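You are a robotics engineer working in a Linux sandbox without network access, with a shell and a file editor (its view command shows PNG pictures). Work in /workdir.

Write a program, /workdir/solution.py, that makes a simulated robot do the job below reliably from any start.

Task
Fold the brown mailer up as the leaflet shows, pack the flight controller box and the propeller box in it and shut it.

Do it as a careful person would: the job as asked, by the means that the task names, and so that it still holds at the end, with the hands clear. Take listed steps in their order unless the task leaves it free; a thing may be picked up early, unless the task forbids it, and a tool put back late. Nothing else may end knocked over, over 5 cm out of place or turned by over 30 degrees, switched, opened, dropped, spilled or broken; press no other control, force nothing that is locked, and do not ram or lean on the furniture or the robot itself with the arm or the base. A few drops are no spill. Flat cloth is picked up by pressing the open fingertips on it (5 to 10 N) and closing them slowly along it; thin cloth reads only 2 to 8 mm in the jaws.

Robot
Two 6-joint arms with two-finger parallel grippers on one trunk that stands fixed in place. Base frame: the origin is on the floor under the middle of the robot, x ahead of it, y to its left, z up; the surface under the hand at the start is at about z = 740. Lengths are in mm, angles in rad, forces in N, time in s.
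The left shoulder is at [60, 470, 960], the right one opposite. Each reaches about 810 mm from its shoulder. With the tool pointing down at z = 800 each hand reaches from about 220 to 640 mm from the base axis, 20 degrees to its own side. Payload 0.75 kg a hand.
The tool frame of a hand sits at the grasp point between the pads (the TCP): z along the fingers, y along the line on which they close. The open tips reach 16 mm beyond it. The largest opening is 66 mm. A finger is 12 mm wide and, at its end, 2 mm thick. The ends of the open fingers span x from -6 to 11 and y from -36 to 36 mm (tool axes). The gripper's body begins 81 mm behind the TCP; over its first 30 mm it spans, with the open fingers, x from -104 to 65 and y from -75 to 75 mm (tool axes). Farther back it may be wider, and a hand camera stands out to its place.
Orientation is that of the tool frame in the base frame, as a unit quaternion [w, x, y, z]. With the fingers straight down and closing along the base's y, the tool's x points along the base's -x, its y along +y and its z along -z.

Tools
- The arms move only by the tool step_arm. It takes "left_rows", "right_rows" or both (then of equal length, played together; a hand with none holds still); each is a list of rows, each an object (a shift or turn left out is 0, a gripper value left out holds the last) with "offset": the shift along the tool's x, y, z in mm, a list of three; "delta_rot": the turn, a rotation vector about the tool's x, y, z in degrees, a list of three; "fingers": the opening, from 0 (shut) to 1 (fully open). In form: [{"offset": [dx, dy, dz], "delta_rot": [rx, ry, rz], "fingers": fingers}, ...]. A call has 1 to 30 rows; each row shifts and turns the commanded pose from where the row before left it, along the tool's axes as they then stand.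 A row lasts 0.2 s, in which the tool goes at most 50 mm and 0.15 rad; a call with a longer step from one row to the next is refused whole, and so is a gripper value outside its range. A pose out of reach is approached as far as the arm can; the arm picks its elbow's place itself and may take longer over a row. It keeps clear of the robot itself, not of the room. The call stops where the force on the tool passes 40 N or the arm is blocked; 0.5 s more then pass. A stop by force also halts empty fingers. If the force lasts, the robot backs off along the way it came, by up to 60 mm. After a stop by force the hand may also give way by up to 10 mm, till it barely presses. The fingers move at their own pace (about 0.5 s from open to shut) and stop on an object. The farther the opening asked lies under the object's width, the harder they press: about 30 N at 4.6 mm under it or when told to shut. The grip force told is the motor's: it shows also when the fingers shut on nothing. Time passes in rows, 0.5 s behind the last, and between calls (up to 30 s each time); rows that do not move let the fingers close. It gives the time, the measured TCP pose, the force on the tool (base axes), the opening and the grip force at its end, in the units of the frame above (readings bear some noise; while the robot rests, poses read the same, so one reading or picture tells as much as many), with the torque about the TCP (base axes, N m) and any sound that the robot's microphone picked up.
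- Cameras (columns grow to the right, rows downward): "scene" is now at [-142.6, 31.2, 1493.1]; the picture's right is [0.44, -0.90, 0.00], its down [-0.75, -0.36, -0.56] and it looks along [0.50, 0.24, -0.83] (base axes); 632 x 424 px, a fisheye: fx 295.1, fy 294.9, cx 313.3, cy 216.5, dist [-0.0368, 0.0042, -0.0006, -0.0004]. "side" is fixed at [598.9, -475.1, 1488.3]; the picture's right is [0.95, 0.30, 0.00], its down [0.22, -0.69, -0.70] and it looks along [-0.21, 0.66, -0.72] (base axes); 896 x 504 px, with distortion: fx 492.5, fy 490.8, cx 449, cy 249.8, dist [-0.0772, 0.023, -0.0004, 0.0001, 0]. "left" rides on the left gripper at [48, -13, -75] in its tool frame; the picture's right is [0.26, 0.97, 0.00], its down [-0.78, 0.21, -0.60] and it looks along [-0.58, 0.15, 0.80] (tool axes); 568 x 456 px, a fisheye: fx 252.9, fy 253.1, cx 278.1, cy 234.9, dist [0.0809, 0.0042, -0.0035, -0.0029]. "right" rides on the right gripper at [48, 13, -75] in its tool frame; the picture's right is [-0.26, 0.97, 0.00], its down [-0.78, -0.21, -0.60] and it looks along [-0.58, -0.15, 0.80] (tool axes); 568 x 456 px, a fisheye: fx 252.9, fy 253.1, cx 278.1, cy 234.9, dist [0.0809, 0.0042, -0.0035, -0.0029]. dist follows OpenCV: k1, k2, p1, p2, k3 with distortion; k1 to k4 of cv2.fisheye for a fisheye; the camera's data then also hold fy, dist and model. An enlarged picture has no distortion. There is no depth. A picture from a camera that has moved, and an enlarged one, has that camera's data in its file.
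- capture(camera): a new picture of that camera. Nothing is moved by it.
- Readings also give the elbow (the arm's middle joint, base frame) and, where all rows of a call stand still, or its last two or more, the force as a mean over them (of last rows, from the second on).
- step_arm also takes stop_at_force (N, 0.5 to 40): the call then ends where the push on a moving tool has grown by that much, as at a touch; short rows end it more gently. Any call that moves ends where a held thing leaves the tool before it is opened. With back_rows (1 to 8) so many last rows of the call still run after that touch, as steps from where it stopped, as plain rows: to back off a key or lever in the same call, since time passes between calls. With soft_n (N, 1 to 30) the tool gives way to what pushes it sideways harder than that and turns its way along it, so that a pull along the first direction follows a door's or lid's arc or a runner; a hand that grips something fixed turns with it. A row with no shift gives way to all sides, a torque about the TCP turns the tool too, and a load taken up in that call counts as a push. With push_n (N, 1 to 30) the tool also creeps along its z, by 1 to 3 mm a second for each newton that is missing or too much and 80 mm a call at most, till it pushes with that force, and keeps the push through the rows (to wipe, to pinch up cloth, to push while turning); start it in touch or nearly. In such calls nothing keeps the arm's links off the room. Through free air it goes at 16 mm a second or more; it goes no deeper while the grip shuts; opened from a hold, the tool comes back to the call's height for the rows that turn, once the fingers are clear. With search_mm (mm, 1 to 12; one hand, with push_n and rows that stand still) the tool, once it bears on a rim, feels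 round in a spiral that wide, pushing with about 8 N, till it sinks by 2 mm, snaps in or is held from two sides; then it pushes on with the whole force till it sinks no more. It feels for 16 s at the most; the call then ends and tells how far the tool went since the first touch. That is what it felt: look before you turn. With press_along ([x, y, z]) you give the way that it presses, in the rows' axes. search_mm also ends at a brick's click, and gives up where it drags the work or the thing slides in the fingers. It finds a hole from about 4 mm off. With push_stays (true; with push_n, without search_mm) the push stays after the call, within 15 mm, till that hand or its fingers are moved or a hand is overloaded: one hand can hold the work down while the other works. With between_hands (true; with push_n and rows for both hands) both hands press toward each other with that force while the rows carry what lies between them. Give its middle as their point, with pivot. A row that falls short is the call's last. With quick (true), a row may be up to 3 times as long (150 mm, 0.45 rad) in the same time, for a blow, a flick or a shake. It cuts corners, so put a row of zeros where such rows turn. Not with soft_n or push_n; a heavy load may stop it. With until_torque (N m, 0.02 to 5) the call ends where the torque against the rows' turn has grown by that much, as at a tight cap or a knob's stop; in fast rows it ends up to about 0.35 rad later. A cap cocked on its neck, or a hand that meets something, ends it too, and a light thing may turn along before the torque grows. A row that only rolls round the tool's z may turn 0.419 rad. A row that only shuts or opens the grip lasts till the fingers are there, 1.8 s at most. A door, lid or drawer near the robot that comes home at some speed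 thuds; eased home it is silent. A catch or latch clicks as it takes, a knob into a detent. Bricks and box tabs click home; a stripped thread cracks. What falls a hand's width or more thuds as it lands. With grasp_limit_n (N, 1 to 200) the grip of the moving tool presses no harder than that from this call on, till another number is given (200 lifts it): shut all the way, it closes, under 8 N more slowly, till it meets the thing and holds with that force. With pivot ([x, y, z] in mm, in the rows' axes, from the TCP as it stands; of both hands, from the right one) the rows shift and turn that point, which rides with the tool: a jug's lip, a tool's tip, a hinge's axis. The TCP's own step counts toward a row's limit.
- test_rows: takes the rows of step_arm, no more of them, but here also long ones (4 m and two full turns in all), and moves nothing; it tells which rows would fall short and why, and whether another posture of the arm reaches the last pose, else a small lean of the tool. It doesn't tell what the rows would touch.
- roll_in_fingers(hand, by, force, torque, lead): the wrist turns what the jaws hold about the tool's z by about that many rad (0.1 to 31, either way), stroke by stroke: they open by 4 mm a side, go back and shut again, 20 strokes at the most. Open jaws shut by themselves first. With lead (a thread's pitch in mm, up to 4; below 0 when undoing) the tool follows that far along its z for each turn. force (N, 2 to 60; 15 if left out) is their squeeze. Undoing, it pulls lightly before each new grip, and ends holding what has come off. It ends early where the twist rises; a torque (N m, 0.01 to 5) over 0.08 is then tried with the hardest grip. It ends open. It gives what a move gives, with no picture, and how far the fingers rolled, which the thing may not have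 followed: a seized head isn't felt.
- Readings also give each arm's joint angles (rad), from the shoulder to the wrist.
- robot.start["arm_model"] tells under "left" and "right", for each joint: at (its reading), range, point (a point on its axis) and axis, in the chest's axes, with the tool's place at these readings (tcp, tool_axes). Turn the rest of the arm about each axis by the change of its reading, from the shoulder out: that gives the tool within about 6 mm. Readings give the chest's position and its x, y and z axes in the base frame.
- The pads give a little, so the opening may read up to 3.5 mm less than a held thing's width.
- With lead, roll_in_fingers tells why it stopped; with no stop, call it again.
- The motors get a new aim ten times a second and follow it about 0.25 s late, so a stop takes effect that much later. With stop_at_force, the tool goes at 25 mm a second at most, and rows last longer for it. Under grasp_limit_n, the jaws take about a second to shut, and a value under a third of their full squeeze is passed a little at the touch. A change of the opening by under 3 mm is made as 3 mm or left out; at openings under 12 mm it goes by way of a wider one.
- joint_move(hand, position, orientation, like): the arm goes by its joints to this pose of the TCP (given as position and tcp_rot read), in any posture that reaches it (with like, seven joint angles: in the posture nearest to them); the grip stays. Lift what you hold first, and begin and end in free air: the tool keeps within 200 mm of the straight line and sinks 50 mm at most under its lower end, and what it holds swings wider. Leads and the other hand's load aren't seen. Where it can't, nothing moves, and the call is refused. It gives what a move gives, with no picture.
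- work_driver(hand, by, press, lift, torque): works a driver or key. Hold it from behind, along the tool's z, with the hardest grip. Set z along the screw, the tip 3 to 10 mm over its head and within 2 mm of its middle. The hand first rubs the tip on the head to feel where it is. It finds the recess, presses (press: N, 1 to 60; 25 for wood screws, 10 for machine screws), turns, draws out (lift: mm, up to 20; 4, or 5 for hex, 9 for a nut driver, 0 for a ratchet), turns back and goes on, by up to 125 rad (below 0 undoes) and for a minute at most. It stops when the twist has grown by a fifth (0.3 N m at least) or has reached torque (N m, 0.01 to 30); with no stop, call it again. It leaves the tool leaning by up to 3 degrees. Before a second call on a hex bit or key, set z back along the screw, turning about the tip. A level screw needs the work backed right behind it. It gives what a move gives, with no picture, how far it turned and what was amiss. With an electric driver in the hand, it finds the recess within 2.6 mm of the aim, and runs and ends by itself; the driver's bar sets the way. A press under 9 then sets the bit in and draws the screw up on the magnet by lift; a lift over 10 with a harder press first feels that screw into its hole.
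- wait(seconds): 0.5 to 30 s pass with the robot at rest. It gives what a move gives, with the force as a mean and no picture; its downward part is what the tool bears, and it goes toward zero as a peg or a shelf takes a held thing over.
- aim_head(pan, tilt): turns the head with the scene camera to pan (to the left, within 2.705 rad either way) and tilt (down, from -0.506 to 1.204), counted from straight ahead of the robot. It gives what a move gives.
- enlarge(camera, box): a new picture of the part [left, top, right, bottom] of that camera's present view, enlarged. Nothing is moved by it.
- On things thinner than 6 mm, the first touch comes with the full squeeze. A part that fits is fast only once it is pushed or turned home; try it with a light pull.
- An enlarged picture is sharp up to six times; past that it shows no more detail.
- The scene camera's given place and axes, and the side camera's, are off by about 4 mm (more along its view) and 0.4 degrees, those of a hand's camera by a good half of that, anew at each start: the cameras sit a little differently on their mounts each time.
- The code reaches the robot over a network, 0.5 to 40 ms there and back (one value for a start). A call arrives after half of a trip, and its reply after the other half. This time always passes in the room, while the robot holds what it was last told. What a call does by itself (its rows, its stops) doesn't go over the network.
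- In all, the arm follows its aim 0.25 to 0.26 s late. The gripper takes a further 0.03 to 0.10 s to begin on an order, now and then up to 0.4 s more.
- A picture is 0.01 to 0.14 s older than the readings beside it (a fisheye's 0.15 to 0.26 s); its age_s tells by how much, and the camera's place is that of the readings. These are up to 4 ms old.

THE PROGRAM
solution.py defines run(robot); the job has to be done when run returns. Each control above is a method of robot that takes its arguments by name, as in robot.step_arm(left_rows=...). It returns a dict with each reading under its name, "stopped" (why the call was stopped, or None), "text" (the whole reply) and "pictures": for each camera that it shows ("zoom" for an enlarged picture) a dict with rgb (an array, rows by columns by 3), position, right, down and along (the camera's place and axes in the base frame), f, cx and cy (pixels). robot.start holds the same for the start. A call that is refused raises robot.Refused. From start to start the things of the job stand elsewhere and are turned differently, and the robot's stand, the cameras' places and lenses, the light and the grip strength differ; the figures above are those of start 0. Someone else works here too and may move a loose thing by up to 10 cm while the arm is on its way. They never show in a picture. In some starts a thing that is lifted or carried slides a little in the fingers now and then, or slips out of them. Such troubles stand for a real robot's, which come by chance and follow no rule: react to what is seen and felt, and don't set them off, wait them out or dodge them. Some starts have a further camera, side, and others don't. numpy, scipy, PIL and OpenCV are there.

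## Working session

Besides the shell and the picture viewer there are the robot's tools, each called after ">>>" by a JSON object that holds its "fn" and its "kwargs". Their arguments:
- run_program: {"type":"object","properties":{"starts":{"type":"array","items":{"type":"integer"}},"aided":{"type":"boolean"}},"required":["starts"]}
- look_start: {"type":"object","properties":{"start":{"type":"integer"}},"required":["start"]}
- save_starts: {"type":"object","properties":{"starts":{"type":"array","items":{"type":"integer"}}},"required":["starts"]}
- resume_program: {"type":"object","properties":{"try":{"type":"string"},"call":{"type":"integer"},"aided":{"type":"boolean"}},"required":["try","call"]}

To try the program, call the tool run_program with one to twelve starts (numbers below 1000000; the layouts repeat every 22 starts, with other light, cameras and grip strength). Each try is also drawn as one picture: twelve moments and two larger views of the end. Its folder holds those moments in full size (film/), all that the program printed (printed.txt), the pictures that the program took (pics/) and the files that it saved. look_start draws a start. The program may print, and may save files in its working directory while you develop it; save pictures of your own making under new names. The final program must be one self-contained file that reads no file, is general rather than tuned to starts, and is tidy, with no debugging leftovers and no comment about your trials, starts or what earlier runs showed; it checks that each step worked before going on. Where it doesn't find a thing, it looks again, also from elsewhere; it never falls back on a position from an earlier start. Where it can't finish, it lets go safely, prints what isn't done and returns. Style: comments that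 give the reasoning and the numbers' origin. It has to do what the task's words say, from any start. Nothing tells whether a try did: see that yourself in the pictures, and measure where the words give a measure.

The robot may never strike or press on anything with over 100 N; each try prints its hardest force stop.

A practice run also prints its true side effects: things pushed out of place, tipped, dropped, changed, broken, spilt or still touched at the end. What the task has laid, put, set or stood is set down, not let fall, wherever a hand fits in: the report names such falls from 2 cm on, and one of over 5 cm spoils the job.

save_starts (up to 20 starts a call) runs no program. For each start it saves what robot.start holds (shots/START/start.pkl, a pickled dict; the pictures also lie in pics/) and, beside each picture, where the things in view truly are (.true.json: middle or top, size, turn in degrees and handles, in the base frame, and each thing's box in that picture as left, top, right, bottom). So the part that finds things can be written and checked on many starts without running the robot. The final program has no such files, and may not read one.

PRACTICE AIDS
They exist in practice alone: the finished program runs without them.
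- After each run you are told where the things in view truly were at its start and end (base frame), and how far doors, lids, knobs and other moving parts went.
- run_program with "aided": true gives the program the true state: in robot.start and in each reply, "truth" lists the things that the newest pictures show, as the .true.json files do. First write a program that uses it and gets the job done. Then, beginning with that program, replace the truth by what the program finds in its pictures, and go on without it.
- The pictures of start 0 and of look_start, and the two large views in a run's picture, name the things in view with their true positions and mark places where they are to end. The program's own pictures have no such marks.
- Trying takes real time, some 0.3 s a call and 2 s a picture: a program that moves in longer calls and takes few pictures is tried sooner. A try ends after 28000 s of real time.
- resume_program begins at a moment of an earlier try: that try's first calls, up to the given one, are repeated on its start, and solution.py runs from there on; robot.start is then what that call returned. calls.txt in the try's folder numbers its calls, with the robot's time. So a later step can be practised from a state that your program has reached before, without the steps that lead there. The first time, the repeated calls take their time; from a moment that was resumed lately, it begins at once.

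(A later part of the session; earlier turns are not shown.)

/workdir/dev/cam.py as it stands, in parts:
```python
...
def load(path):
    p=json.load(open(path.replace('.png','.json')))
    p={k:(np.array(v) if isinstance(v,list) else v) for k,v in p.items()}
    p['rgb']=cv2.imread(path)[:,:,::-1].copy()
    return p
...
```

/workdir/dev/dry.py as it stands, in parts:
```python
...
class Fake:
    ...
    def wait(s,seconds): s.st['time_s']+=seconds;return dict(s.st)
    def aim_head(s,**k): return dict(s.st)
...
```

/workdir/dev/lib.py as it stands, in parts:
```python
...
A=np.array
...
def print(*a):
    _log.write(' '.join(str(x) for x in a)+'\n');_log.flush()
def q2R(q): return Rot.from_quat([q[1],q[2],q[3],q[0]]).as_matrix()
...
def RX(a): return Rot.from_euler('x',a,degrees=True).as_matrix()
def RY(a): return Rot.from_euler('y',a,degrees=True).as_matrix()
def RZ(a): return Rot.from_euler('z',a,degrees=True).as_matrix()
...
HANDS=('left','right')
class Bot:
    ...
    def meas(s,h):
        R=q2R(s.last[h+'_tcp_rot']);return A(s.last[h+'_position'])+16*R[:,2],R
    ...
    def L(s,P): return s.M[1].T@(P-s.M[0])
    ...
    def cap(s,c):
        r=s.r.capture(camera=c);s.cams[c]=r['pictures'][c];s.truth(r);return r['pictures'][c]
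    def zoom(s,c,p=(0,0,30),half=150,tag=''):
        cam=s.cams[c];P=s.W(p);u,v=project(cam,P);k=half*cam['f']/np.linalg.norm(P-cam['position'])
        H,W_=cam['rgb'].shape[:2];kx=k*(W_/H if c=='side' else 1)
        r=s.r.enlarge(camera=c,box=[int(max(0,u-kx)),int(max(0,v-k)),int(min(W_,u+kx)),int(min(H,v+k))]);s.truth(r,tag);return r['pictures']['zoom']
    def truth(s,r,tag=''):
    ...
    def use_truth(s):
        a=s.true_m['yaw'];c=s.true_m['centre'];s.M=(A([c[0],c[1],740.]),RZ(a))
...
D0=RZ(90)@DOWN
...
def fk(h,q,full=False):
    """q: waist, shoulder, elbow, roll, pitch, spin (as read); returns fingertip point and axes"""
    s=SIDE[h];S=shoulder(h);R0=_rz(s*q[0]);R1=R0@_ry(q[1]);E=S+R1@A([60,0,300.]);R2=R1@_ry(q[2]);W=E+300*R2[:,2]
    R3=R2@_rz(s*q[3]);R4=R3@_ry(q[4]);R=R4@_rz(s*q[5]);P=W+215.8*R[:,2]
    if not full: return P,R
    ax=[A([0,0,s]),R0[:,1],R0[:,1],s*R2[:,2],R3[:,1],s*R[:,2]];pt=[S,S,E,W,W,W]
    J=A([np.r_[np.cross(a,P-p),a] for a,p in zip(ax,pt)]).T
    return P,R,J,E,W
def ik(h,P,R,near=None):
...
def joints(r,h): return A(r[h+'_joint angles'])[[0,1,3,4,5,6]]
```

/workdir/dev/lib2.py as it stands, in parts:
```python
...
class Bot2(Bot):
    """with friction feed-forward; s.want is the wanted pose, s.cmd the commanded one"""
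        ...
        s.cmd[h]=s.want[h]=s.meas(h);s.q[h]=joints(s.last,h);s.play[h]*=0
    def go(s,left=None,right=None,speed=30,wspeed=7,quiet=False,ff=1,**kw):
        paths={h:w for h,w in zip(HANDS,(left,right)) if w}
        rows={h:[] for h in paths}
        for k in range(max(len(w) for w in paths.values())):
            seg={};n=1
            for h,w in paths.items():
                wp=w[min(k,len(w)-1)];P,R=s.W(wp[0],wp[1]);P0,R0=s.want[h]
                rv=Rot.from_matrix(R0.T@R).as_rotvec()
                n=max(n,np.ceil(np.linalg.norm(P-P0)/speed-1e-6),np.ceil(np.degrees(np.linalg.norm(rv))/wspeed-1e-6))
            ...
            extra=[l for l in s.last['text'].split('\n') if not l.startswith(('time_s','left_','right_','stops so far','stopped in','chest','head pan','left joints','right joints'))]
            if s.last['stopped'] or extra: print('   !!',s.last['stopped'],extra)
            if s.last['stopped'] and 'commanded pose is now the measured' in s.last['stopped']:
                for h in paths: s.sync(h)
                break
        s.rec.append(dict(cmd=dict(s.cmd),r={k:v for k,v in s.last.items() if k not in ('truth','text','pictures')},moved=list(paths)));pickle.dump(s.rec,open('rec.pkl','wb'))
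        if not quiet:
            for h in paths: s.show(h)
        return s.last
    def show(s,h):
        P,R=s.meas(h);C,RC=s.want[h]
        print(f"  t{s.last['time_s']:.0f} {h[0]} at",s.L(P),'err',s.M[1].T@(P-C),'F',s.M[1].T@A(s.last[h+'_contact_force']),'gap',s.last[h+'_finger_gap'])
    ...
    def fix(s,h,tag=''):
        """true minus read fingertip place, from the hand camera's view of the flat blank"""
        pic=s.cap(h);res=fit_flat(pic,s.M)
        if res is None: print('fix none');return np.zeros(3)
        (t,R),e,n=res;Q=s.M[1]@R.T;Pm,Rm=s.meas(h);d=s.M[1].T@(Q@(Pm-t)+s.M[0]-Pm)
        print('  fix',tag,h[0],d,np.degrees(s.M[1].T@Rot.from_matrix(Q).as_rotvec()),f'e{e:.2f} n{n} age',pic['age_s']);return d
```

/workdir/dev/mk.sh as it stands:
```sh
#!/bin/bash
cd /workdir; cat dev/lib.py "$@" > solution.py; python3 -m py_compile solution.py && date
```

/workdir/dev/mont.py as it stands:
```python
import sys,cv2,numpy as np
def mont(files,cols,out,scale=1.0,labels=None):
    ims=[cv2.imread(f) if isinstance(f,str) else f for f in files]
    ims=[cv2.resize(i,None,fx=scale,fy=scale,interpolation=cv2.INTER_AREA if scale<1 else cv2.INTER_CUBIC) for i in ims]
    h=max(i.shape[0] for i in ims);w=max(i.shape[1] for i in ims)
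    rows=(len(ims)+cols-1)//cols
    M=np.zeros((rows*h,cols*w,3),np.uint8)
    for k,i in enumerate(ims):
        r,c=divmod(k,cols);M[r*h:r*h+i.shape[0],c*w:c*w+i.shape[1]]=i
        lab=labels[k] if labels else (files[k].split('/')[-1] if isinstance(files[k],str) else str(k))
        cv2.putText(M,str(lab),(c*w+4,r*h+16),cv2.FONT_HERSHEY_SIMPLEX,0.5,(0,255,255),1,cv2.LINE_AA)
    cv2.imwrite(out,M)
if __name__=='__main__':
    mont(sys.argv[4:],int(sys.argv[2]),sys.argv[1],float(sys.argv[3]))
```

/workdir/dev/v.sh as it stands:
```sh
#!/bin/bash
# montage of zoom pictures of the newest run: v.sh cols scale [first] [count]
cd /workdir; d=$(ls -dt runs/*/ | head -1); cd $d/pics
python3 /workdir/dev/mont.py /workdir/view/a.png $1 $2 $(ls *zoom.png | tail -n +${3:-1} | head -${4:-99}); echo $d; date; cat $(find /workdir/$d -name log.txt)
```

View /workdir/view/a.png

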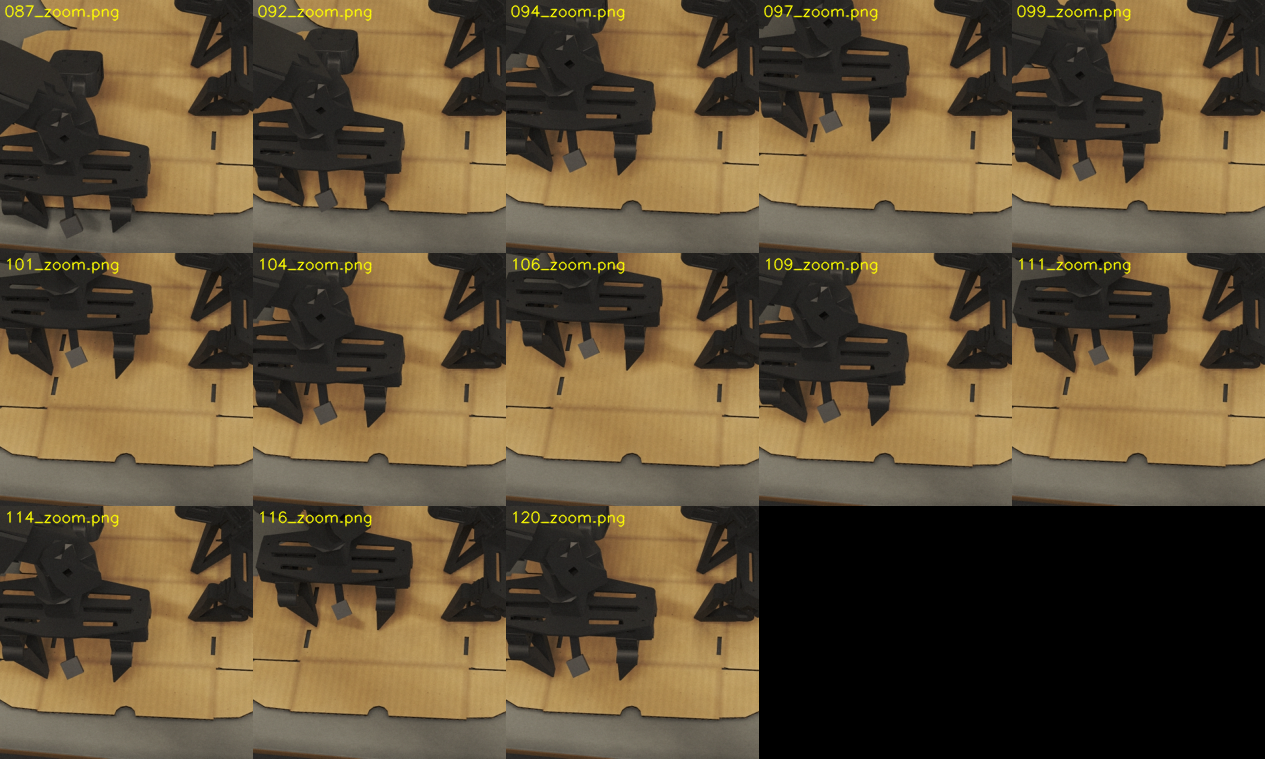

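```bash
cd /workdir; cat > dev/id4.py <<'E'
import sys,os;os.chdir('/tmp');sys.path.insert(0,'/workdir/dev')
exec(open('/workdir/dev/lib.py').read())
from builtins import print
np.set_printoptions(precision=2)
rec=pickle.load(open(f'/workdir/runs/{sys.argv[1]}/rec.pkl','rb'))
for h in HANDS:
    dq=[];tau=[];FF=[];ps=[]
    for d in rec:
        r=d['r']
        if r['stopped']: break
        q=joints(r,h);qc=ik(h,*d['cmd'][h],q)
        R=q2R(r[h+'_tcp_rot']);qm=ik(h,A(r[h+'_position'])+16*R[:,2],R,q)
        P,R,J,_,_=fk(h,q,True)
        F=A(r[h+'_contact_force']);T=A(r[h+'_wrist_torque'])*1000+np.cross(-16*R[:,2],F)
        dq.append(qm-qc);tau.append(J.T@np.r_[F,T]/1000);FF.append(F);ps.append(P)
    dq,tau=A(dq),A(tau);print(h,len(dq))
    for j in range(6):
        X=np.c_[dq[:,j],np.ones(len(dq))];k=np.linalg.lstsq(X,tau[:,j],rcond=None)[0]
        print(j,'K',k,'res',np.std(X@k-tau[:,j]).round(3),'range',tau[:,j].min().round(2),tau[:,j].max().round(2))
    for i in range(0,len(dq),2): print(i,(1000*dq[i]).round(1),tau[i],FF[i],ps[i].round(1))
E
python3 dev/id4.py 016_start3
```

```text
left 27
0 K [89.23  0.27] res 0.282 range -1.8 0.63
1 K [120.09  -0.72] res 1.075 range -4.96 0.92
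2 K [162.09   1.32] res 0.629 range -0.76 4.21
3 K [39.17  0.23] res 0.183 range -1.06 0.28
4 K [30.8  0.7] res 0.486 range -0.21 2.07
5 K [ 4.69 -0.02] res 0.051 range -0.21 0.13
0 [-10.6 -10.7 -11.3  -2.6   8.9 -11.1] [-0.17 -0.69 -0.76 -0.09 -0.21 -0.04] [1.4 0.  1.8] [288.3 321.4 750.4]
2 [-2.2 -9.9 -7.4 -1.9 33.5  1. ] [ 0.38 -3.05  0.84  0.18  1.38  0.02] [-5.5  1.8 16.6] [291.1 321.1 741.6]
4 [  2.3 -16.3   2.5  -8.6   7.7   3.8] [ 0.26 -1.62  1.16  0.08  1.01  0.02] [-4.8  1.9  9.8] [290.2 320.3 741.4]
6 [-14.7 -20.1   6.  -10.7  15.8 -10.5] [-0.93 -3.09  2.18 -0.51  1.97 -0.17] [-5.8  8.5 18.8] [290.7 320.8 741.2]
8 [  1.6 -14.9  -3.6  -0.5   7.5  -2.4] [ 0.61 -1.27  0.6   0.23  0.63  0.02] [-3.9 -0.2  6.8] [290.3 321.1 741.1]
10 [  4.5 -17.2  -6.3  -8.   27.4   9.5] [ 0.31 -4.41  0.25  0.13  1.36 -0.01] [-5.4  2.2 21.7] [290.4 321.5 741.1]
12 [-10.9 -19.1  -2.9 -17.8   1.3  16.1] [-0.31 -2.71  0.2  -0.04  0.74  0.  ] [-2.7  3.1 12.8] [291.4 321.  742. ]
14 [-15.7 -20.6   5.2 -14.4   9.5   1.4] [-1.22 -3.64  1.4  -0.47  1.67  0.  ] [-4.5  8.2 19.1] [290.2 320.7 741.2]
16 [-20.4 -16.9 -10.8 -19.3  29.6  11.9] [-1.77 -4.59  0.1  -0.47  1.34  0.13] [-1.5  8.1 21.6] [290.7 320.8 741.3]
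18 [  0.5 -11.3 -10.2   1.8  23.8  -4.4] [ 0.62 -3.34 -0.09  0.19  0.95 -0.03] [-4.1  0.1 15.9] [290.4 321.4 741.2]
20 [-19.5 -14.9   2.4 -17.8   6.    7.5] [-1.58 -1.25  1.49 -0.53  1.    0.03] [-1.7  7.8  8.5] [290.5 320.5 741.2]
22 [-9.  13.3  6.2  0.2 -5.1 -6.5] [ 0.06  0.92  0.91  0.02  0.1  -0.03] [-0.5  0.2 -3.2] [290.1 319.8 841.7]
24 [-13.8 -29.    3.1 -26.   18.2  14.4] [-1.45 -4.96  3.53 -0.91  1.88  0.06] [-11.1  13.2  31.4] [290.5 320.6 744.1]
26 [-13.  -33.1   9.  -32.5  18.9  23.6] [-1.04 -4.18  4.21 -1.06  2.    0.06] [-12.5  12.   28.8] [290.5 320.1 744.5]
right 27
0 K [44.84 -0.  ] res 0.421 range -1.45 0.74
1 K [ 8.84 -0.96] res 1.137 range -3.45 0.85
2 K [121.92   0.01] res 0.465 range -1.68 2.26
3 K [-4.79 -0.07] res 0.164 range -0.43 0.17
4 K [-7.86  0.31] res 0.478 range -0.74 1.2
5 K [ 0.25 -0.02] res 0.046 range -0.14 0.05
0 [  5.1 -17.6   2.1   1.6  -0.3   3.3] [ 0.29 -0.6  -0.8   0.17 -0.26  0.04] [0.3 1.8 0.7] [305.8 -61.  751.7]
2 [  5.1 -12.7   6.9   2.1  -6.5  -3.3] [ 0.17 -0.07  1.06 -0.06  0.62  0.  ] [-2.2 -2.9  1.7] [305.9 -59.4 738.3]
4 [-10.6 -14.9   9.4   8.9   1.1 -13.5] [-0.3  -0.19  1.72 -0.26  0.98 -0.05] [-2.6 -5.6  3. ] [309.4 -59.4 737. ]
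6 [-10.7  -2.8 -10.6  11.4  13.8 -15.9] [-0.47 -3.03 -1.02  0.02  0.16 -0.02] [ 0.1 -2.   7.4] [308.5 -58.8 736.4]
8 [ -1.7 -14.6   6.9   0.7  -7.6  -6.6] [-0.24 -0.49  0.64 -0.18  0.38 -0.08] [-1.1 -3.   2.2] [308.3 -58.9 737.3]
10 [ -9.5 -10.4  -6.9 -11.2  13.2   3.7] [-1.45 -3.42 -0.75 -0.34  0.28 -0.14] [ 1.2 -4.6  9. ] [309.6 -56.8 736.9]
12 [ -3.3 -16.1   8.4   3.5  -1.   -2.5] [ 0.74 -1.25  1.44  0.07  1.16 -0.04] [-4.8 -5.1  5.6] [309.9 -57.  737.6]
14 [ 5.5 -8.8 -4.  -2.9 -4.   0.5] [-0.46 -0.8  -0.72 -0.   -0.26  0.04] [1.3 0.4 1.3] [312.1 -56.6 738.2]
16 [ -5.3 -13.9  10.1  -0.7  -7.6  -2.9] [ 0.    0.59  1.34 -0.15  0.61 -0.03] [-1.8 -3.   0.2] [307.6 -61.8 738.6]
18 [ -0.9  -7.9 -10.4   0.4   9.7   1.4] [ 0.16 -0.6  -0.55  0.08 -0.12 -0.01] [0.2 0.9 1. ] [311.3 -58.5 737.5]
20 [ -9.    1.6 -11.4   3.2  -0.1   0.6] [-0.29 -1.4  -1.54  0.12 -0.56  0.03] [1.9 2.  1.8] [311.6 -58.7 737.5]
22 [-4.2  9.  10.6  8.4 -5.9 -9.2] [ 0.32  0.85  0.38  0.   -0.04 -0.07] [-0.2  0.7 -2. ] [307.9 -58.5 843.7]
24 [ -2.8 -21.   11.2   4.1  -0.1  -4.4] [-0.95 -3.19  1.5  -0.31  0.57  0.03] [ -3.8 -10.   11.7] [309.6 -60.7 740.7]
26 [-13.  -16.3  12.2  13.1   3.3 -20.1] [-0.74 -1.28  2.01 -0.43  0.34 -0.03] [-3.4 -8.6  6.7] [310.3 -59.7 740.7]
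```

```bash
cd /workdir; cat > dev/id4.py <<'E'
import sys,os;os.chdir('/tmp');sys.path.insert(0,'/workdir/dev')
exec(open('/workdir/dev/lib.py').read())
from builtins import print
from scipy.optimize import least_squares
np.set_printoptions(precision=2)
rec=pickle.load(open(f'/workdir/runs/{sys.argv[1]}/rec.pkl','rb'))
for h in HANDS:
    D=[]
    for d in rec:
        r=d['r']
        if r['stopped']: break
        q=joints(r,h);qc=ik(h,*d['cmd'][h],q)
        R=q2R(r[h+'_tcp_rot']);qm=ik(h,A(r[h+'_position'])+16*R[:,2],R,q)
        P,R,J,_,_=fk(h,q,True)
        J=J.copy();J[:3]+=np.cross(J[3:].T,-16*R[:,2]).T;J[:3]/=1000
        D.append((qm-qc,J,np.r_[r[h+'_contact_force'],r[h+'_wrist_torque']]))
    def pred(x,mode):
        out=[]
        for dq,J,W in D:
            t=x[:6]*dq+x[6:12]
            if mode==0: w=np.linalg.solve(J.T,t)
            else:
                S=A([1,1,1,x[12],x[12],x[12]]);B=J.T*S;w=S*np.linalg.solve(B.T@B+x[13]**2*np.eye(6),B.T@t)
            out.append((w-W)*[1,1,1,10,10,10])
        return A(out)
    for mode in (0,1):
        r=least_squares(lambda x:pred(x,mode).ravel(),np.r_[[80,150,150,20,30,10],np.zeros(6),.3,.02])
        print(h,mode,r.x,pred(r.x,mode).std(0))
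    print(A([d[2] for d in D])[:8])
    print(1000*A([d[0] for d in D])[:8])
E
python3 dev/id4.py 016_start3
```

```text
left 0 [ 37.06 114.    17.55  19.96  15.8   -6.68  -0.37  -0.71   1.33   0.     1.13   0.03   0.3    0.02] [2.44 2.75 4.97 2.08 2.74 1.22]
left 1 [ 36.95 113.67  18.35  19.6   15.69  -6.47  -0.38  -0.71   1.33  -0.     1.13   0.03 215.48  -0.  ] [2.43 2.75 4.98 2.1  2.72 1.19]
[[ 1.4   0.    1.8  -0.01  0.04 -0.04]
 [-3.4   3.8  13.8   0.05  0.21  0.  ]
 [-5.5   1.8  16.6   0.11  0.38  0.02]
 [-4.7   2.4  15.8   0.11  0.39  0.  ]
 [-4.8   1.9   9.8   0.03  0.02  0.02]
 [-4.7   2.3   9.7   0.    0.04  0.01]
 [-5.8   8.5  18.8   0.09  0.14 -0.17]
 [-6.7   8.2  18.5   0.09  0.09 -0.21]]
[[-10.58 -10.75 -11.28  -2.63   8.88 -11.1 ]
 [ -6.25 -18.63  -2.46 -12.46  17.6    2.69]
 [ -2.2   -9.92  -7.41  -1.86  33.48   1.02]
 [ -1.35 -10.43  -6.2   -5.01  31.19   4.77]
 [  2.29 -16.32   2.54  -8.55   7.73   3.76]
 [  1.31 -15.24   1.01  -6.09   9.92   2.56]
 [-14.72 -20.13   6.   -10.66  15.79 -10.5 ]
 [-13.5  -19.78   5.18 -14.85  17.25  -5.46]]
right 0 [14.59 52.55  9.68  0.42  1.21 -0.43 -0.22 -0.63  0.15 -0.08  0.34 -0.02  0.3   0.02] [1.58 2.8  2.95 1.12 1.05 0.54]
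right 1 [  14.63   52.17    9.83    0.4     1.11   -0.44   -0.22   -0.64    0.15   -0.08    0.34   -0.02 1607.53    0.  ] [1.58 2.8  2.95 1.12 1.05 0.54]
[[ 0.3   1.8   0.7  -0.03  0.04 -0.03]
 [-1.6  -2.5   1.4  -0.05  0.06 -0.03]
 [-2.2  -2.9   1.7   0.01 -0.02 -0.01]
 [-1.2  -2.1   1.8   0.07 -0.01 -0.05]
 [-2.6  -5.6   3.    0.   -0.04  0.04]
 [-1.8  -5.3   4.7  -0.02 -0.02  0.06]
 [ 0.1  -2.    7.4  -0.07  0.18  0.07]
 [ 0.5  -1.2   6.1  -0.04  0.14  0.09]]
[[  5.15 -17.64   2.13   1.6   -0.27   3.35]
 [  1.06 -12.92   9.37  -5.18   1.5   11.4 ]
 [  5.08 -12.75   6.95   2.07  -6.53  -3.28]
 [  4.1  -12.2    6.43   7.46  -5.78  -8.51]
 [-10.56 -14.87   9.37   8.91   1.06 -13.53]
 [ -8.72 -14.32   7.16  -0.04   3.21  -6.2 ]
 [-10.73  -2.76 -10.62  11.38  13.75 -15.94]
 [ -9.27  -4.05  -8.34   6.68   9.35 -11.22]]
```

```bash
cd /workdir; python3 - <<'E'
s=open('dev/lib2.py').read()
s=s.replace("ff=1,**kw):","ff=1,free=(),**kw):")
s=s.replace("    def show(s,h):","""        
    def trim(s,h):
        \"\"\"in free air the hand is where it is wanted but for the unknown offset of the command: take that offset up\"\"\"
        P,R=s.meas(h);P0,R0=s.want[h];Q=R@R0.T
        s.cmd[h]=(P+Q@(s.cmd[h][0]-P0),Q@s.cmd[h][1]);s.want[h]=(P,R);s.q[h]=ik(h,P,R,s.q[h])
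    def show(s,h):""").replace("        return s.last\n        \n","        for h in free: s.trim(h)\n        return s.last\n")
open('dev/lib2.py','w').write(s)
E
cat > dev/e3.py <<'E'
def run(robot):
    b=Bot2(robot,watch=900);b.truth(robot.start);b.use_truth()
    robot.aim_head(pan=0.1,tilt=0.95);b.cap('scene')
    RH=RY(35)@RZ(90)@D0      # right hand: closing along y, body leaning to the right
    X=-35
    b.go(left=[((X,-100,250),D0,1),((X,-133,40),D0)],right=[((100,0,250),RH,1),((60,30,40),RH,1)],free=HANDS)
    robot.wait(seconds=1)
    dl=b.fix('left');dr=b.fix('right')
    f=lambda y,z,x=X:(A([x,y,z])-dl,D0)
    b.go(right=[(A([60,35,12])-dr,RH)],left=[f(-137,10)],speed=15,free=HANDS)
    b.go(right=[(A([60,35,-4])-dr,RH)],left=[f(-137,-3)],speed=4)
    b.zoom('scene',(0,-40,20),130,'down');b.use_truth()
    z=b.L(b.meas('left')[0])[2]+dl[2]
    y=b.L(b.want['left'][0])[1]+dl[1]
    b.go(left=[f(y,z)],speed=4,ff=0)
    b.go(left=[f(-124,z)],speed=4)
    b.go(left=[f(-116,z)],speed=4)
    b.zoom('scene',(0,-40,20),130,'pushed')
    arc=lambda t,r=57:f(-56.5-6-r*np.cos(np.radians(t)),r*np.sin(np.radians(t))+z)
    b.go(left=[arc(t,r) for t,r in ((5,54),(15,54),(30,54),(45,53))],speed=5)
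    b.zoom('scene',(0,-40,20),130,'45')
    b.go(left=[arc(t,r) for t,r in ((60,52),(75,49),(90,46))],speed=8)
    b.zoom('scene',(0,-40,20),130,'90')
    def g(t,r=48):
        t=np.radians(t);return f(-56.5-r*np.cos(t)-6*np.sin(t),r*np.sin(t)+3)
    b.go(left=[g(t) for t in (70,50,30)],speed=15)
    b.zoom('scene',(0,-40,20),130,'rel')
    for top in (120,150,180,184):
        b.go(left=[g(t) for t in np.linspace(40,top,8)],speed=12)
        b.zoom('scene',(0,-40,20),130,f'push {top}')
        if top>180: robot.wait(seconds=10)
        b.go(left=[g(t) for t in np.linspace(top,40,8)],speed=15,quiet=True)
        b.zoom('scene',(0,-40,20),130,'rel')
E
dev/mk.sh dev/flat.py dev/lib2.py dev/e3.py; python3 dev/dry.py 3; grep -n "free" dev/lib2.py
```

```text
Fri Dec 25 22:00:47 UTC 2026
dry ok, time 51
10:    def go(s,left=None,right=None,speed=30,wspeed=7,quiet=False,ff=1,free=(),**kw):
44:        for h in free: s.trim(h)
47:        """in free air the hand is where it is wanted but for the unknown offset of the command: take that offset up"""
```

>>> {"fn": "run_program", "kwargs": {"starts": [3], "aided": true}}

```text
start 3: the program ran to its end; ended at 54 s after 36 calls; force stops 0; side effects: mailer is still touched; mailer back is still touched; picture: runs/017_start3/film.png
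truly, at the start (base frame, mm): brown mailer middle [392.0, 135.0, 741.0], turned -87.0 degrees; flight controller box middle [451.0, -175.0, 749.0], turned -166.0 degrees; brown mailer inside top [396.0, 135.0, 743.0], turned -87.0 degrees; propeller box middle [396.0, 494.0, 749.0], turned 2.0 degrees; brown mailer right front ear middle [311.0, 16.0, 741.0], turned to -0.0 degrees (shut 90.0, open 0.0); brown mailer right outer wall middle [398.0, 10.0, 741.0], turned to -0.0 degrees (shut 90.0, open 0.0); brown mailer right wall top middle [399.0, -25.0, 741.0], turned to 0.0 degrees (shut 90.0, open 0.0); brown mailer right inner wall middle [401.0, -59.0, 741.0], turned to 0.0 degrees (shut 90.0, open 0.0); brown mailer right back ear middle [484.0, 24.0, 741.0], turned to 0.0 degrees (shut 90.0, open 0.0); brown mailer front wall middle [304.0, 131.0, 741.0], turned to 0.0 degrees (shut 90.0, open 0.0); brown mailer left inner wall middle [384.0, 329.0, 741.0], turned to 0.0 degrees (shut 90.0, open 0.0); brown mailer left wall top middle [385.0, 295.0, 741.0], turned to 0.0 degrees (shut 90.0, open 0.0); brown mailer left outer wall middle [387.0, 260.0, 741.0], turned to -0.0 degrees (shut 90.0, open 0.0); brown mailer back wall middle [480.0, 139.0, 741.0], turned to -0.0 degrees (shut 90.0, open 0.0); brown mailer left front ear middle [300.0, 246.0, 741.0], turned to -0.0 degrees (shut 90.0, open 0.0); brown mailer left back ear middle [474.0, 254.0, 741.0], turned to 0.0 degrees (shut 90.0, open 0.0)
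truly, at the end (base frame, mm): brown mailer middle [396.0, 142.0, 741.0], turned -88.0 degrees; flight controller box middle [451.0, -175.0, 749.0], turned -166.0 degrees; brown mailer inside top [400.0, 142.0, 743.0], turned -88.0 degrees; propeller box middle [396.0, 494.0, 749.0], turned 2.0 degrees; brown mailer front wall middle [308.0, 138.0, 742.0], turned to 1.2 degrees (shut 90.0, open 0.0); brown mailer right outer wall middle [401.0, 17.0, 741.0], turned to 0.0 degrees (shut 90.0, open 0.0); brown mailer right back ear middle [487.0, 30.0, 742.0], turned to 0.0 degrees (shut 90.0, open 0.0); brown mailer back wall middle [484.0, 145.0, 741.0], turned to 0.0 degrees (shut 90.0, open 0.0); brown mailer left front ear middle [305.0, 253.0, 742.0], turned to -0.0 degrees (shut 90.0, open 0.0); brown mailer right wall top middle [403.0, -18.0, 742.0], turned to -0.0 degrees (shut 90.0, open 0.0); brown mailer right front ear middle [314.0, 23.0, 742.0], turned to 0.0 degrees (shut 90.0, open 0.0); brown mailer right inner wall middle [404.0, -52.0, 742.0], turned to -0.0 degrees (shut 90.0, open 0.0); brown mailer right lid wing middle [575.0, 44.0, 742.0], turned to 0.0 degrees (shut 90.0, open 0.0); brown mailer left outer wall middle [391.0, 267.0, 742.0], turned to 0.0 degrees (shut 90.0, open 0.0); brown mailer lid middle [570.0, 149.0, 742.0], turned to -0.0 degrees (shut 90.0, open 0.0); brown mailer left wall top middle [390.0, 301.0, 742.0], turned to -0.0 degrees (shut 90.0, open 0.0)
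truly, parts that move: brown mailer right front ear turns from 90 (shut) to 0 (open) degrees: -0 at the start, -0 to -0 on the way, 0 at the end; brown mailer right outer wall turns from 90 (shut) to 0 (open) degrees: -0 at the start, -0 to -0 on the way, 0 at the end; brown mailer right wall top turns from 90 (shut) to 0 (open) degrees: 0 at the start, 0 to 0 on the way, -0 at the end; brown mailer right inner wall turns from 90 (shut) to 0 (open) degrees: 0 at the start, 0 to 0 on the way, -0 at the end; brown mailer right back ear turns from 90 (shut) to 0 (open) degrees: 0 at the start, 0 to 0 on the way, 0 at the end; brown mailer front wall turns from 90 (shut) to 0 (open) degrees: 0 at the start, 0 to 1.2 on the way, 1.2 at the end; brown mailer left inner wall turns from 90 (shut) to 0 (open) degrees: 0 at the start, 0 to 0 on the way, 0 at the end; brown mailer left wall top turns from 90 (shut) to 0 (open) degrees: 0 at the start, 0 to 0 on the way, -0 at the end
```

```bash
cd /workdir; dev/v.sh 5 0.4
```

```text
runs/017_start3/
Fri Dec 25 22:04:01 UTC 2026
 T  M[392.0, 135.0, 741.0] y-87.0 t0
 T  M[392.0, 135.0, 741.0] y-87.0 t0
  t6 l at [ -35.9 -131.    40.5] err [-0.9  2.   0.5] F [0.6 1.  1.8] gap 66.0
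  t6 r at [61.5 30.  41.8] err [ 1.5 -0.   1.8] F [ 4.  -4.4  0.8] gap 66.0
 T  M[392.0, 135.0, 741.0] y-87.0 t0
  fix  l [ 8.   2.2 -1.7] [ 0.7 -0.8 -1.1] e0.12 n135 age 0.199
 T  M[392.0, 135.0, 741.0] y-87.0 t0
  fix  r [5.9 3.8 6.9] [-0.6  1.4  1.4] e0.10 n116 age 0.202
  t9 l at [ -43.8 -138.8   11.7] err [-0.7  0.4 -0. ] F [0.9 0.8 1.6] gap 66.0
  t9 r at [53.5 31.2  4.9] err [-0.6  0.  -0.1] F [ 5.  -4.4  1.5] gap 66.0
  t10 l at [ -43.6 -139.3    1.1] err [-0.6 -0.1  2.4] F [-0.8  1.  13.6] gap 66.0
  t10 r at [47.2 35.5  3.2] err [-6.8  4.3 14.1] F [ 7.3 -5.3 12.1] gap 66.0
 T down M[395.0, 140.0, 741.0] y-87.0 t0
  t11 l at [ -38.9 -142.6    1.2] err [ 4.1 -0.1  0.1] F [ 4.1  0.9 -0.1] gap 65.7
  t13 l at [ -42.5 -131.8    0.8] err [ 0.5 -5.5 -0.3] F [-3.7 -6.2  4.8] gap 66.0
  t14 l at [ -42.1 -129.9    0.6] err [  0.9 -11.7  -0.5] F [ -5.  -10.2  10.1] gap 66.0
 T pushed M[395.0, 141.0, 741.0] y-87.0 t0
  t16 l at [ -42.3 -102.7   39.1] err [ 0.7 -0.5  0.5] F [-0.2 -1.3 -2.9] gap 66.0
 T 45 M[396.0, 141.0, 741.0] y-88.0 t0 FW=1
  t18 l at [-43.4 -66.1  45.4] err [-0.3 -1.4 -1.7] F [-3.7 -3.2  0.8] gap 66.0
 T 90 M[396.0, 141.0, 741.0] y-88.0 t0 FW=1
  t20 l at [ -43.  -103.3   27.5] err [ 0.   0.  -1.2] F [0.2 0.4 2. ] gap 66.0
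 T rel M[396.0, 141.0, 741.0] y-88.0 t0 FW=1
  t22 l at [-43.  -41.7  44.8] err [ 0.  -1.8 -1.5] F [-3.1 -3.4  1.4] gap 66.0
 T push 120 M[396.0, 141.0, 741.0] y-88.0 t0 FW=1
 T rel M[396.0, 141.0, 741.0] y-88.0 t0 FW=1
  t27 l at [-41.8 -21.7  27.4] err [ 1.2 -1.6 -1.3] F [-3.8 -3.7  1.3] gap 66.0
 T push 150 M[396.0, 142.0, 741.0] y-88.0 t0 FW=1
 T rel M[396.0, 142.0, 741.0] y-88.0 t0 FW=1
  t33 l at [-41.7 -12.7   3.7] err [ 1.3 -2.  -1. ] F [-4.2 -5.1  4.3] gap 66.0
 T push 180 M[396.0, 142.0, 741.0] y-88.0 t0 FW=1
 T rel M[396.0, 142.0, 741.0] y-88.0 t0 FW=1
  t40 l at [-41.  -11.9   3.5] err [ 2.  -1.5  2.1] F [-6.9 -8.3 11.6] gap 66.0
 T push 184 M[396.0, 142.0, 741.0] y-88.0 t0 FW=1
 T rel M[396.0, 142.0, 741.0] y-88.0 t0 FW=1
```

View /workdir/view/a.png

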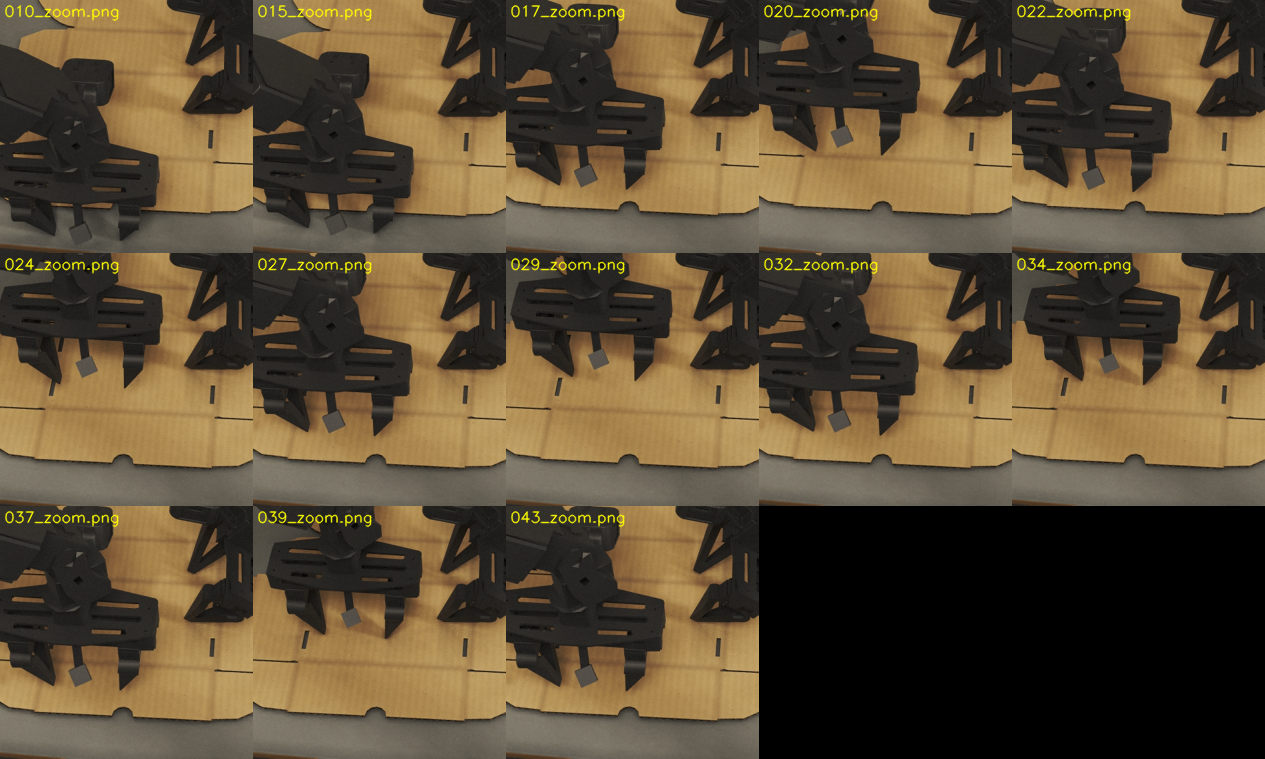

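```bash
cd /workdir; cat > dev/prim.py <<'E'
Z=A([0,0,1.])
def slide_to_edge(b,h,R,tip0,n,reach=24):
    """tip0: wanted place (hand readings, mailer frame) a little above the table; slides along n until blocked. returns the offset"""
    p=A(tip0,float);at=lambda:b.L(b.meas(h)[0]);F=lambda:b.M[1].T@A(b.last[h+'_contact_force'])
    f0=F()
    for k in range(14):
        p=p-1.5*Z;b.go(**{h:[(p,R)]},quiet=True)
        if F()[2]-f0[2]>4 or at()[2]-p[2]>3.5: break
    z0=at()[2];b.show(h)
    p[2]=z0+.3;start=at()@n
    for k in range(reach//2):
        p=p+2*n;b.go(**{h:[(p,R)]},quiet=True)
        lag=(p-at())@n;up=at()[2]-z0
        print(f'    slide {at()@n-start:.1f} lag {lag:.1f} up {up:.1f} cmd {p[2]-z0:.1f} F',F())
        if F()[2]>3.5 and up<.7: p[2]+=.7
        elif up>1: p[2]-=min(1,up-.6)
        if lag>7 and F()[2]<4: break
    return p,z0
E
cat > dev/e3.py <<'E'
def run(robot):
    b=Bot2(robot,watch=900);b.truth(robot.start);b.use_truth()
    robot.aim_head(pan=0.1,tilt=0.95);b.cap('scene')
    RH=RY(35)@RZ(90)@D0      # right hand: closing along y, body leaning to the right
    X=-45;a=8
    RL=RX(a)@RZ(-90)@D0
    off=33*A([0,-np.cos(np.radians(a)),-np.sin(np.radians(a))])
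    b.go(left=[((X,-100,250),RZ(-90)@D0,1),(A([X,-130,40])-off,RL)],right=[((100,0,250),RH,1),((60,30,40),RH,1)],free=HANDS)
    robot.wait(seconds=1)
    dl=b.fix('left');dr=b.fix('right')
    f=lambda y,z,x=X:(A([x,y,z])-dl-off,RL)
    b.go(right=[(A([60,35,12])-dr,RH)],left=[f(-128,6)],speed=15,free=HANDS)
    b.go(right=[(A([60,35,-4])-dr,RH)],speed=4)
    p,z0=slide_to_edge(b,'left',RL,f(-128,6)[0],A([0,1.,0]))
    b.zoom('scene',(0,-40,20),130,'pushed');b.use_truth()
    p=b.L(b.want['left'][0])
    arc=lambda t,dr=0:(p+A([0,58-(58-dr)*np.cos(np.radians(t)),(58-dr)*np.sin(np.radians(t))]),RL)
    b.go(left=[arc(t) for t in (5,15,25)],speed=5)
    b.zoom('scene',(0,-40,20),130,'25')
    b.go(left=[arc(t,r) for t,r in ((35,1),(45,3),(60,8),(75,12))],speed=6)
    b.zoom('scene',(0,-40,20),130,'75')
    def g(t,r=45):
        t=np.radians(t);return f(-56.5-r*np.cos(t)-2*np.sin(t),r*np.sin(t)+3)
    b.go(left=[g(t) for t in (70,50,30)],speed=15)
    b.zoom('scene',(0,-40,20),130,'rel')
    for top in (90,120,150,180,184):
        b.go(left=[g(t) for t in np.linspace(40,top,8)],speed=12)
        b.zoom('scene',(0,-40,20),130,f'push {top}')
        if top>180: robot.wait(seconds=10)
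        b.go(left=[g(t) for t in np.linspace(top,40,8)],speed=15,quiet=True)
        b.zoom('scene',(0,-40,20),130,'rel')
E
dev/mk.sh dev/flat.py dev/lib2.py dev/prim.py dev/e3.py; python3 dev/dry.py 3
```

```text
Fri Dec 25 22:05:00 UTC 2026
dry ok, time 71
```

```bash
cd /workdir; sed -i 's/RZ(-90)@D0/RZ(90)@D0/g' dev/e3.py; dev/mk.sh dev/flat.py dev/lib2.py dev/prim.py dev/e3.py; python3 dev/dry.py 3
```

```text
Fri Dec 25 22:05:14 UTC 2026
dry ok, time 71
```

>>> {"fn": "run_program", "kwargs": {"starts": [3], "aided": true}}

```text
start 3: the program ran to its end; ended at 67 s after 51 calls; force stops 0; side effects: mailer is still touched; picture: runs/018_start3/film.png
truly, at the start (base frame, mm): brown mailer middle [392.0, 135.0, 741.0], turned -87.0 degrees; flight controller box middle [451.0, -175.0, 749.0], turned -166.0 degrees; brown mailer inside top [396.0, 135.0, 743.0], turned -87.0 degrees; propeller box middle [396.0, 494.0, 749.0], turned 2.0 degrees; brown mailer right front ear middle [311.0, 16.0, 741.0], turned to -0.0 degrees (shut 90.0, open 0.0); brown mailer right outer wall middle [398.0, 10.0, 741.0], turned to -0.0 degrees (shut 90.0, open 0.0); brown mailer right wall top middle [399.0, -25.0, 741.0], turned to 0.0 degrees (shut 90.0, open 0.0); brown mailer right inner wall middle [401.0, -59.0, 741.0], turned to 0.0 degrees (shut 90.0, open 0.0); brown mailer right back ear middle [484.0, 24.0, 741.0], turned to 0.0 degrees (shut 90.0, open 0.0); brown mailer front wall middle [304.0, 131.0, 741.0], turned to 0.0 degrees (shut 90.0, open 0.0); brown mailer left inner wall middle [384.0, 329.0, 741.0], turned to 0.0 degrees (shut 90.0, open 0.0); brown mailer left wall top middle [385.0, 295.0, 741.0], turned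 to 0.0 degrees (shut 90.0, open 0.0); brown mailer left outer wall middle [387.0, 260.0, 741.0], turned to -0.0 degrees (shut 90.0, open 0.0); brown mailer back wall middle [480.0, 139.0, 741.0], turned to -0.0 degrees (shut 90.0, open 0.0); brown mailer left front ear middle [300.0, 246.0, 741.0], turned to -0.0 degrees (shut 90.0, open 0.0); brown mailer left back ear middle [474.0, 254.0, 741.0], turned to 0.0 degrees (shut 90.0, open 0.0)
truly, at the end (base frame, mm): brown mailer middle [399.0, 141.0, 741.0], turned -89.0 degrees; flight controller box middle [451.0, -175.0, 749.0], turned -166.0 degrees; brown mailer inside top [403.0, 141.0, 743.0], turned -89.0 degrees; propeller box middle [396.0, 494.0, 749.0], turned 2.0 degrees; brown mailer front wall middle [311.0, 139.0, 742.0], turned to 0.9 degrees (shut 90.0, open 0.0); brown mailer right back ear middle [488.0, 27.0, 742.0], turned to 0.0 degrees (shut 90.0, open 0.0); brown mailer right outer wall middle [401.0, 16.0, 741.0], turned to 0.0 degrees (shut 90.0, open 0.0); brown mailer back wall middle [487.0, 142.0, 741.0], turned to 0.0 degrees (shut 90.0, open 0.0); brown mailer left front ear middle [310.0, 254.0, 742.0], turned to -0.0 degrees (shut 90.0, open 0.0); brown mailer right wall top middle [402.0, -19.0, 742.0], turned to -0.0 degrees (shut 90.0, open 0.0); brown mailer left outer wall middle [396.0, 266.0, 742.0], turned to 0.0 degrees (shut 90.0, open 0.0); brown mailer right front ear middle [314.0, 24.0, 742.0], turned to 0.0 degrees (shut 90.0, open 0.0); brown mailer right inner wall middle [403.0, -54.0, 742.0], turned to -0.0 degrees (shut 90.0, open 0.0); brown mailer left wall top middle [395.0, 300.0, 742.0], turned to -0.0 degrees (shut 90.0, open 0.0); brown mailer right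 lid wing middle [576.0, 39.0, 742.0], turned to 0.0 degrees (shut 90.0, open 0.0); brown mailer lid middle [573.0, 144.0, 742.0], turned to -0.0 degrees (shut 90.0, open 0.0)
truly, parts that move: brown mailer right front ear turns from 90 (shut) to 0 (open) degrees: -0 at the start, -0 to -0 on the way, 0 at the end; brown mailer right outer wall turns from 90 (shut) to 0 (open) degrees: -0 at the start, -0 to -0 on the way, 0 at the end; brown mailer right wall top turns from 90 (shut) to 0 (open) degrees: 0 at the start, 0 to 0 on the way, -0 at the end; brown mailer right inner wall turns from 90 (shut) to 0 (open) degrees: 0 at the start, 0 to 0 on the way, -0 at the end; brown mailer right back ear turns from 90 (shut) to 0 (open) degrees: 0 at the start, 0 to 0 on the way, 0 at the end; brown mailer front wall turns from 90 (shut) to 0 (open) degrees: 0 at the start, 0 to 0.9 on the way, 0.9 at the end; brown mailer left inner wall turns from 90 (shut) to 0 (open) degrees: 0 at the start, 0 to 0 on the way, 0 at the end; brown mailer left wall top turns from 90 (shut) to 0 (open) degrees: 0 at the start, 0 to 0 on the way, -0 at the end
```

```bash
cd /workdir; dev/v.sh 5 0.4
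```

```text
runs/018_start3/
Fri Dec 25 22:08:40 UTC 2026
 T  M[392.0, 135.0, 741.0] y-87.0 t0
 T  M[392.0, 135.0, 741.0] y-87.0 t0
  t6 l at [-46.  -95.2  44.8] err [-1.   2.2  0.2] F [0.6 1.1 1.8] gap 66.0
  t6 r at [60.9 29.6 42. ] err [ 0.9 -0.4  2. ] F [ 4.1 -4.4  0.8] gap 66.0
 T  M[392.0, 135.0, 741.0] y-87.0 t0
  fix  l [ 4.8 -2.4 -1.8] [ 0.6 -0.4 -1. ] e0.07 n61 age 0.175
 T  M[392.0, 135.0, 741.0] y-87.0 t0
  fix  r [6.  3.8 7. ] [-0.6  1.5  1.4] e0.11 n116 age 0.202
  t9 l at [-51.  -92.3  12.7] err [-1.2  0.6  0.2] F [1.  0.6 1.7] gap 66.0
  t9 r at [53.3 31.1  4.3] err [-0.8 -0.1 -0.6] F [ 5.1 -4.8  1.3] gap 66.0
  t10 r at [48.1 36.   3.3] err [-5.9  4.8 14.3] F [ 6.8 -5.9 10.2] gap 66.0
  t13 l at [-51.4 -93.6   5.6] err [-1.6 -0.7 -0.9] F [-2.2  0.3  6.4] gap 66.0
    slide -0.0 lag 2.7 up -0.1 cmd 0.3 F [-6.4 -6.   5. ]
    slide -0.0 lag 4.7 up -0.2 cmd 1.0 F [-5.  -5.8  5.9]
    slide 0.5 lag 6.2 up -0.3 cmd 1.7 F [-4.7 -7.4  6.3]
    slide 7.4 lag 1.3 up 0.8 cmd 2.4 F [-3.1 -3.   1.2]
    slide 9.1 lag 1.6 up 0.7 cmd 2.4 F [-2.1 -1.8  1.1]
    slide 11.2 lag 1.4 up 0.9 cmd 2.4 F [-2.7 -2.7  2.1]
    slide 12.9 lag 1.8 up 0.9 cmd 2.4 F [-3.  -2.   1.7]
    slide 12.9 lag 3.7 up 0.4 cmd 2.4 F [-4.1 -3.5  1.5]
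    slide 13.6 lag 5.1 up 0.5 cmd 2.4 F [-2.5 -4.7  1.3]
    slide 13.9 lag 6.8 up 0.5 cmd 2.4 F [-4.1 -5.   3.4]
    slide 13.9 lag 8.8 up -0.0 cmd 2.4 F [-5.3 -7.4  3. ]
 T pushed M[396.0, 140.0, 741.0] y-88.0 t0
  t23 l at [-43.2 -72.   32.8] err [ 0.5 -1.5  0.4] F [-0.1 -0.3 -2.7] gap 66.0
 T 25 M[398.0, 140.0, 741.0] y-89.0 t0
  t26 l at [-44.6 -31.5  50.6] err [-0.9 -1.6 -1.8] F [-3.6 -3.3  1.2] gap 66.0
 T 75 M[398.0, 140.0, 741.0] y-89.0 t0
  t28 l at [-49.9 -62.4  29.5] err [-0.1 -1.  -2.4] F [1.2 1.7 2.9] gap 66.0
 T rel M[398.0, 140.0, 741.0] y-89.0 t0
  t30 l at [-50.  -24.9  51.7] err [-0.2 -1.5 -2.7] F [-2.3 -3.5  0.4] gap 66.0
 T push 90 M[398.0, 140.0, 741.0] y-89.0 t0
 T rel M[398.0, 141.0, 741.0] y-89.0 t0
  t34 l at [-50.5  -3.1  46.1] err [-0.7 -2.4 -2.3] F [-2.7 -4.   1.2] gap 66.0
 T push 120 M[398.0, 141.0, 741.0] y-89.0 t0
 T rel M[398.0, 141.0, 741.0] y-89.0 t0
  t40 l at [-49.9  13.7  29.4] err [-0.1 -2.8 -2.5] F [-2.6 -3.5  1.2] gap 66.0
 T push 150 M[398.0, 141.0, 741.0] y-89.0 t0
 T rel M[398.0, 141.0, 741.0] y-89.0 t0
  t45 l at [-49.   21.    8.3] err [ 0.8 -2.6 -1.1] F [-5.1 -5.2  5.8] gap 66.0
 T push 180 M[398.0, 141.0, 741.0] y-89.0 t0
 T rel M[398.0, 141.0, 741.0] y-89.0 t0
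  t52 l at [-48.1  20.7   8. ] err [ 1.7 -2.9  1.8] F [-5.1 -6.9 10.1] gap 66.0
 T push 184 M[398.0, 141.0, 741.0] y-89.0 t0
 T rel M[399.0, 141.0, 741.0] y-89.0 t0
```

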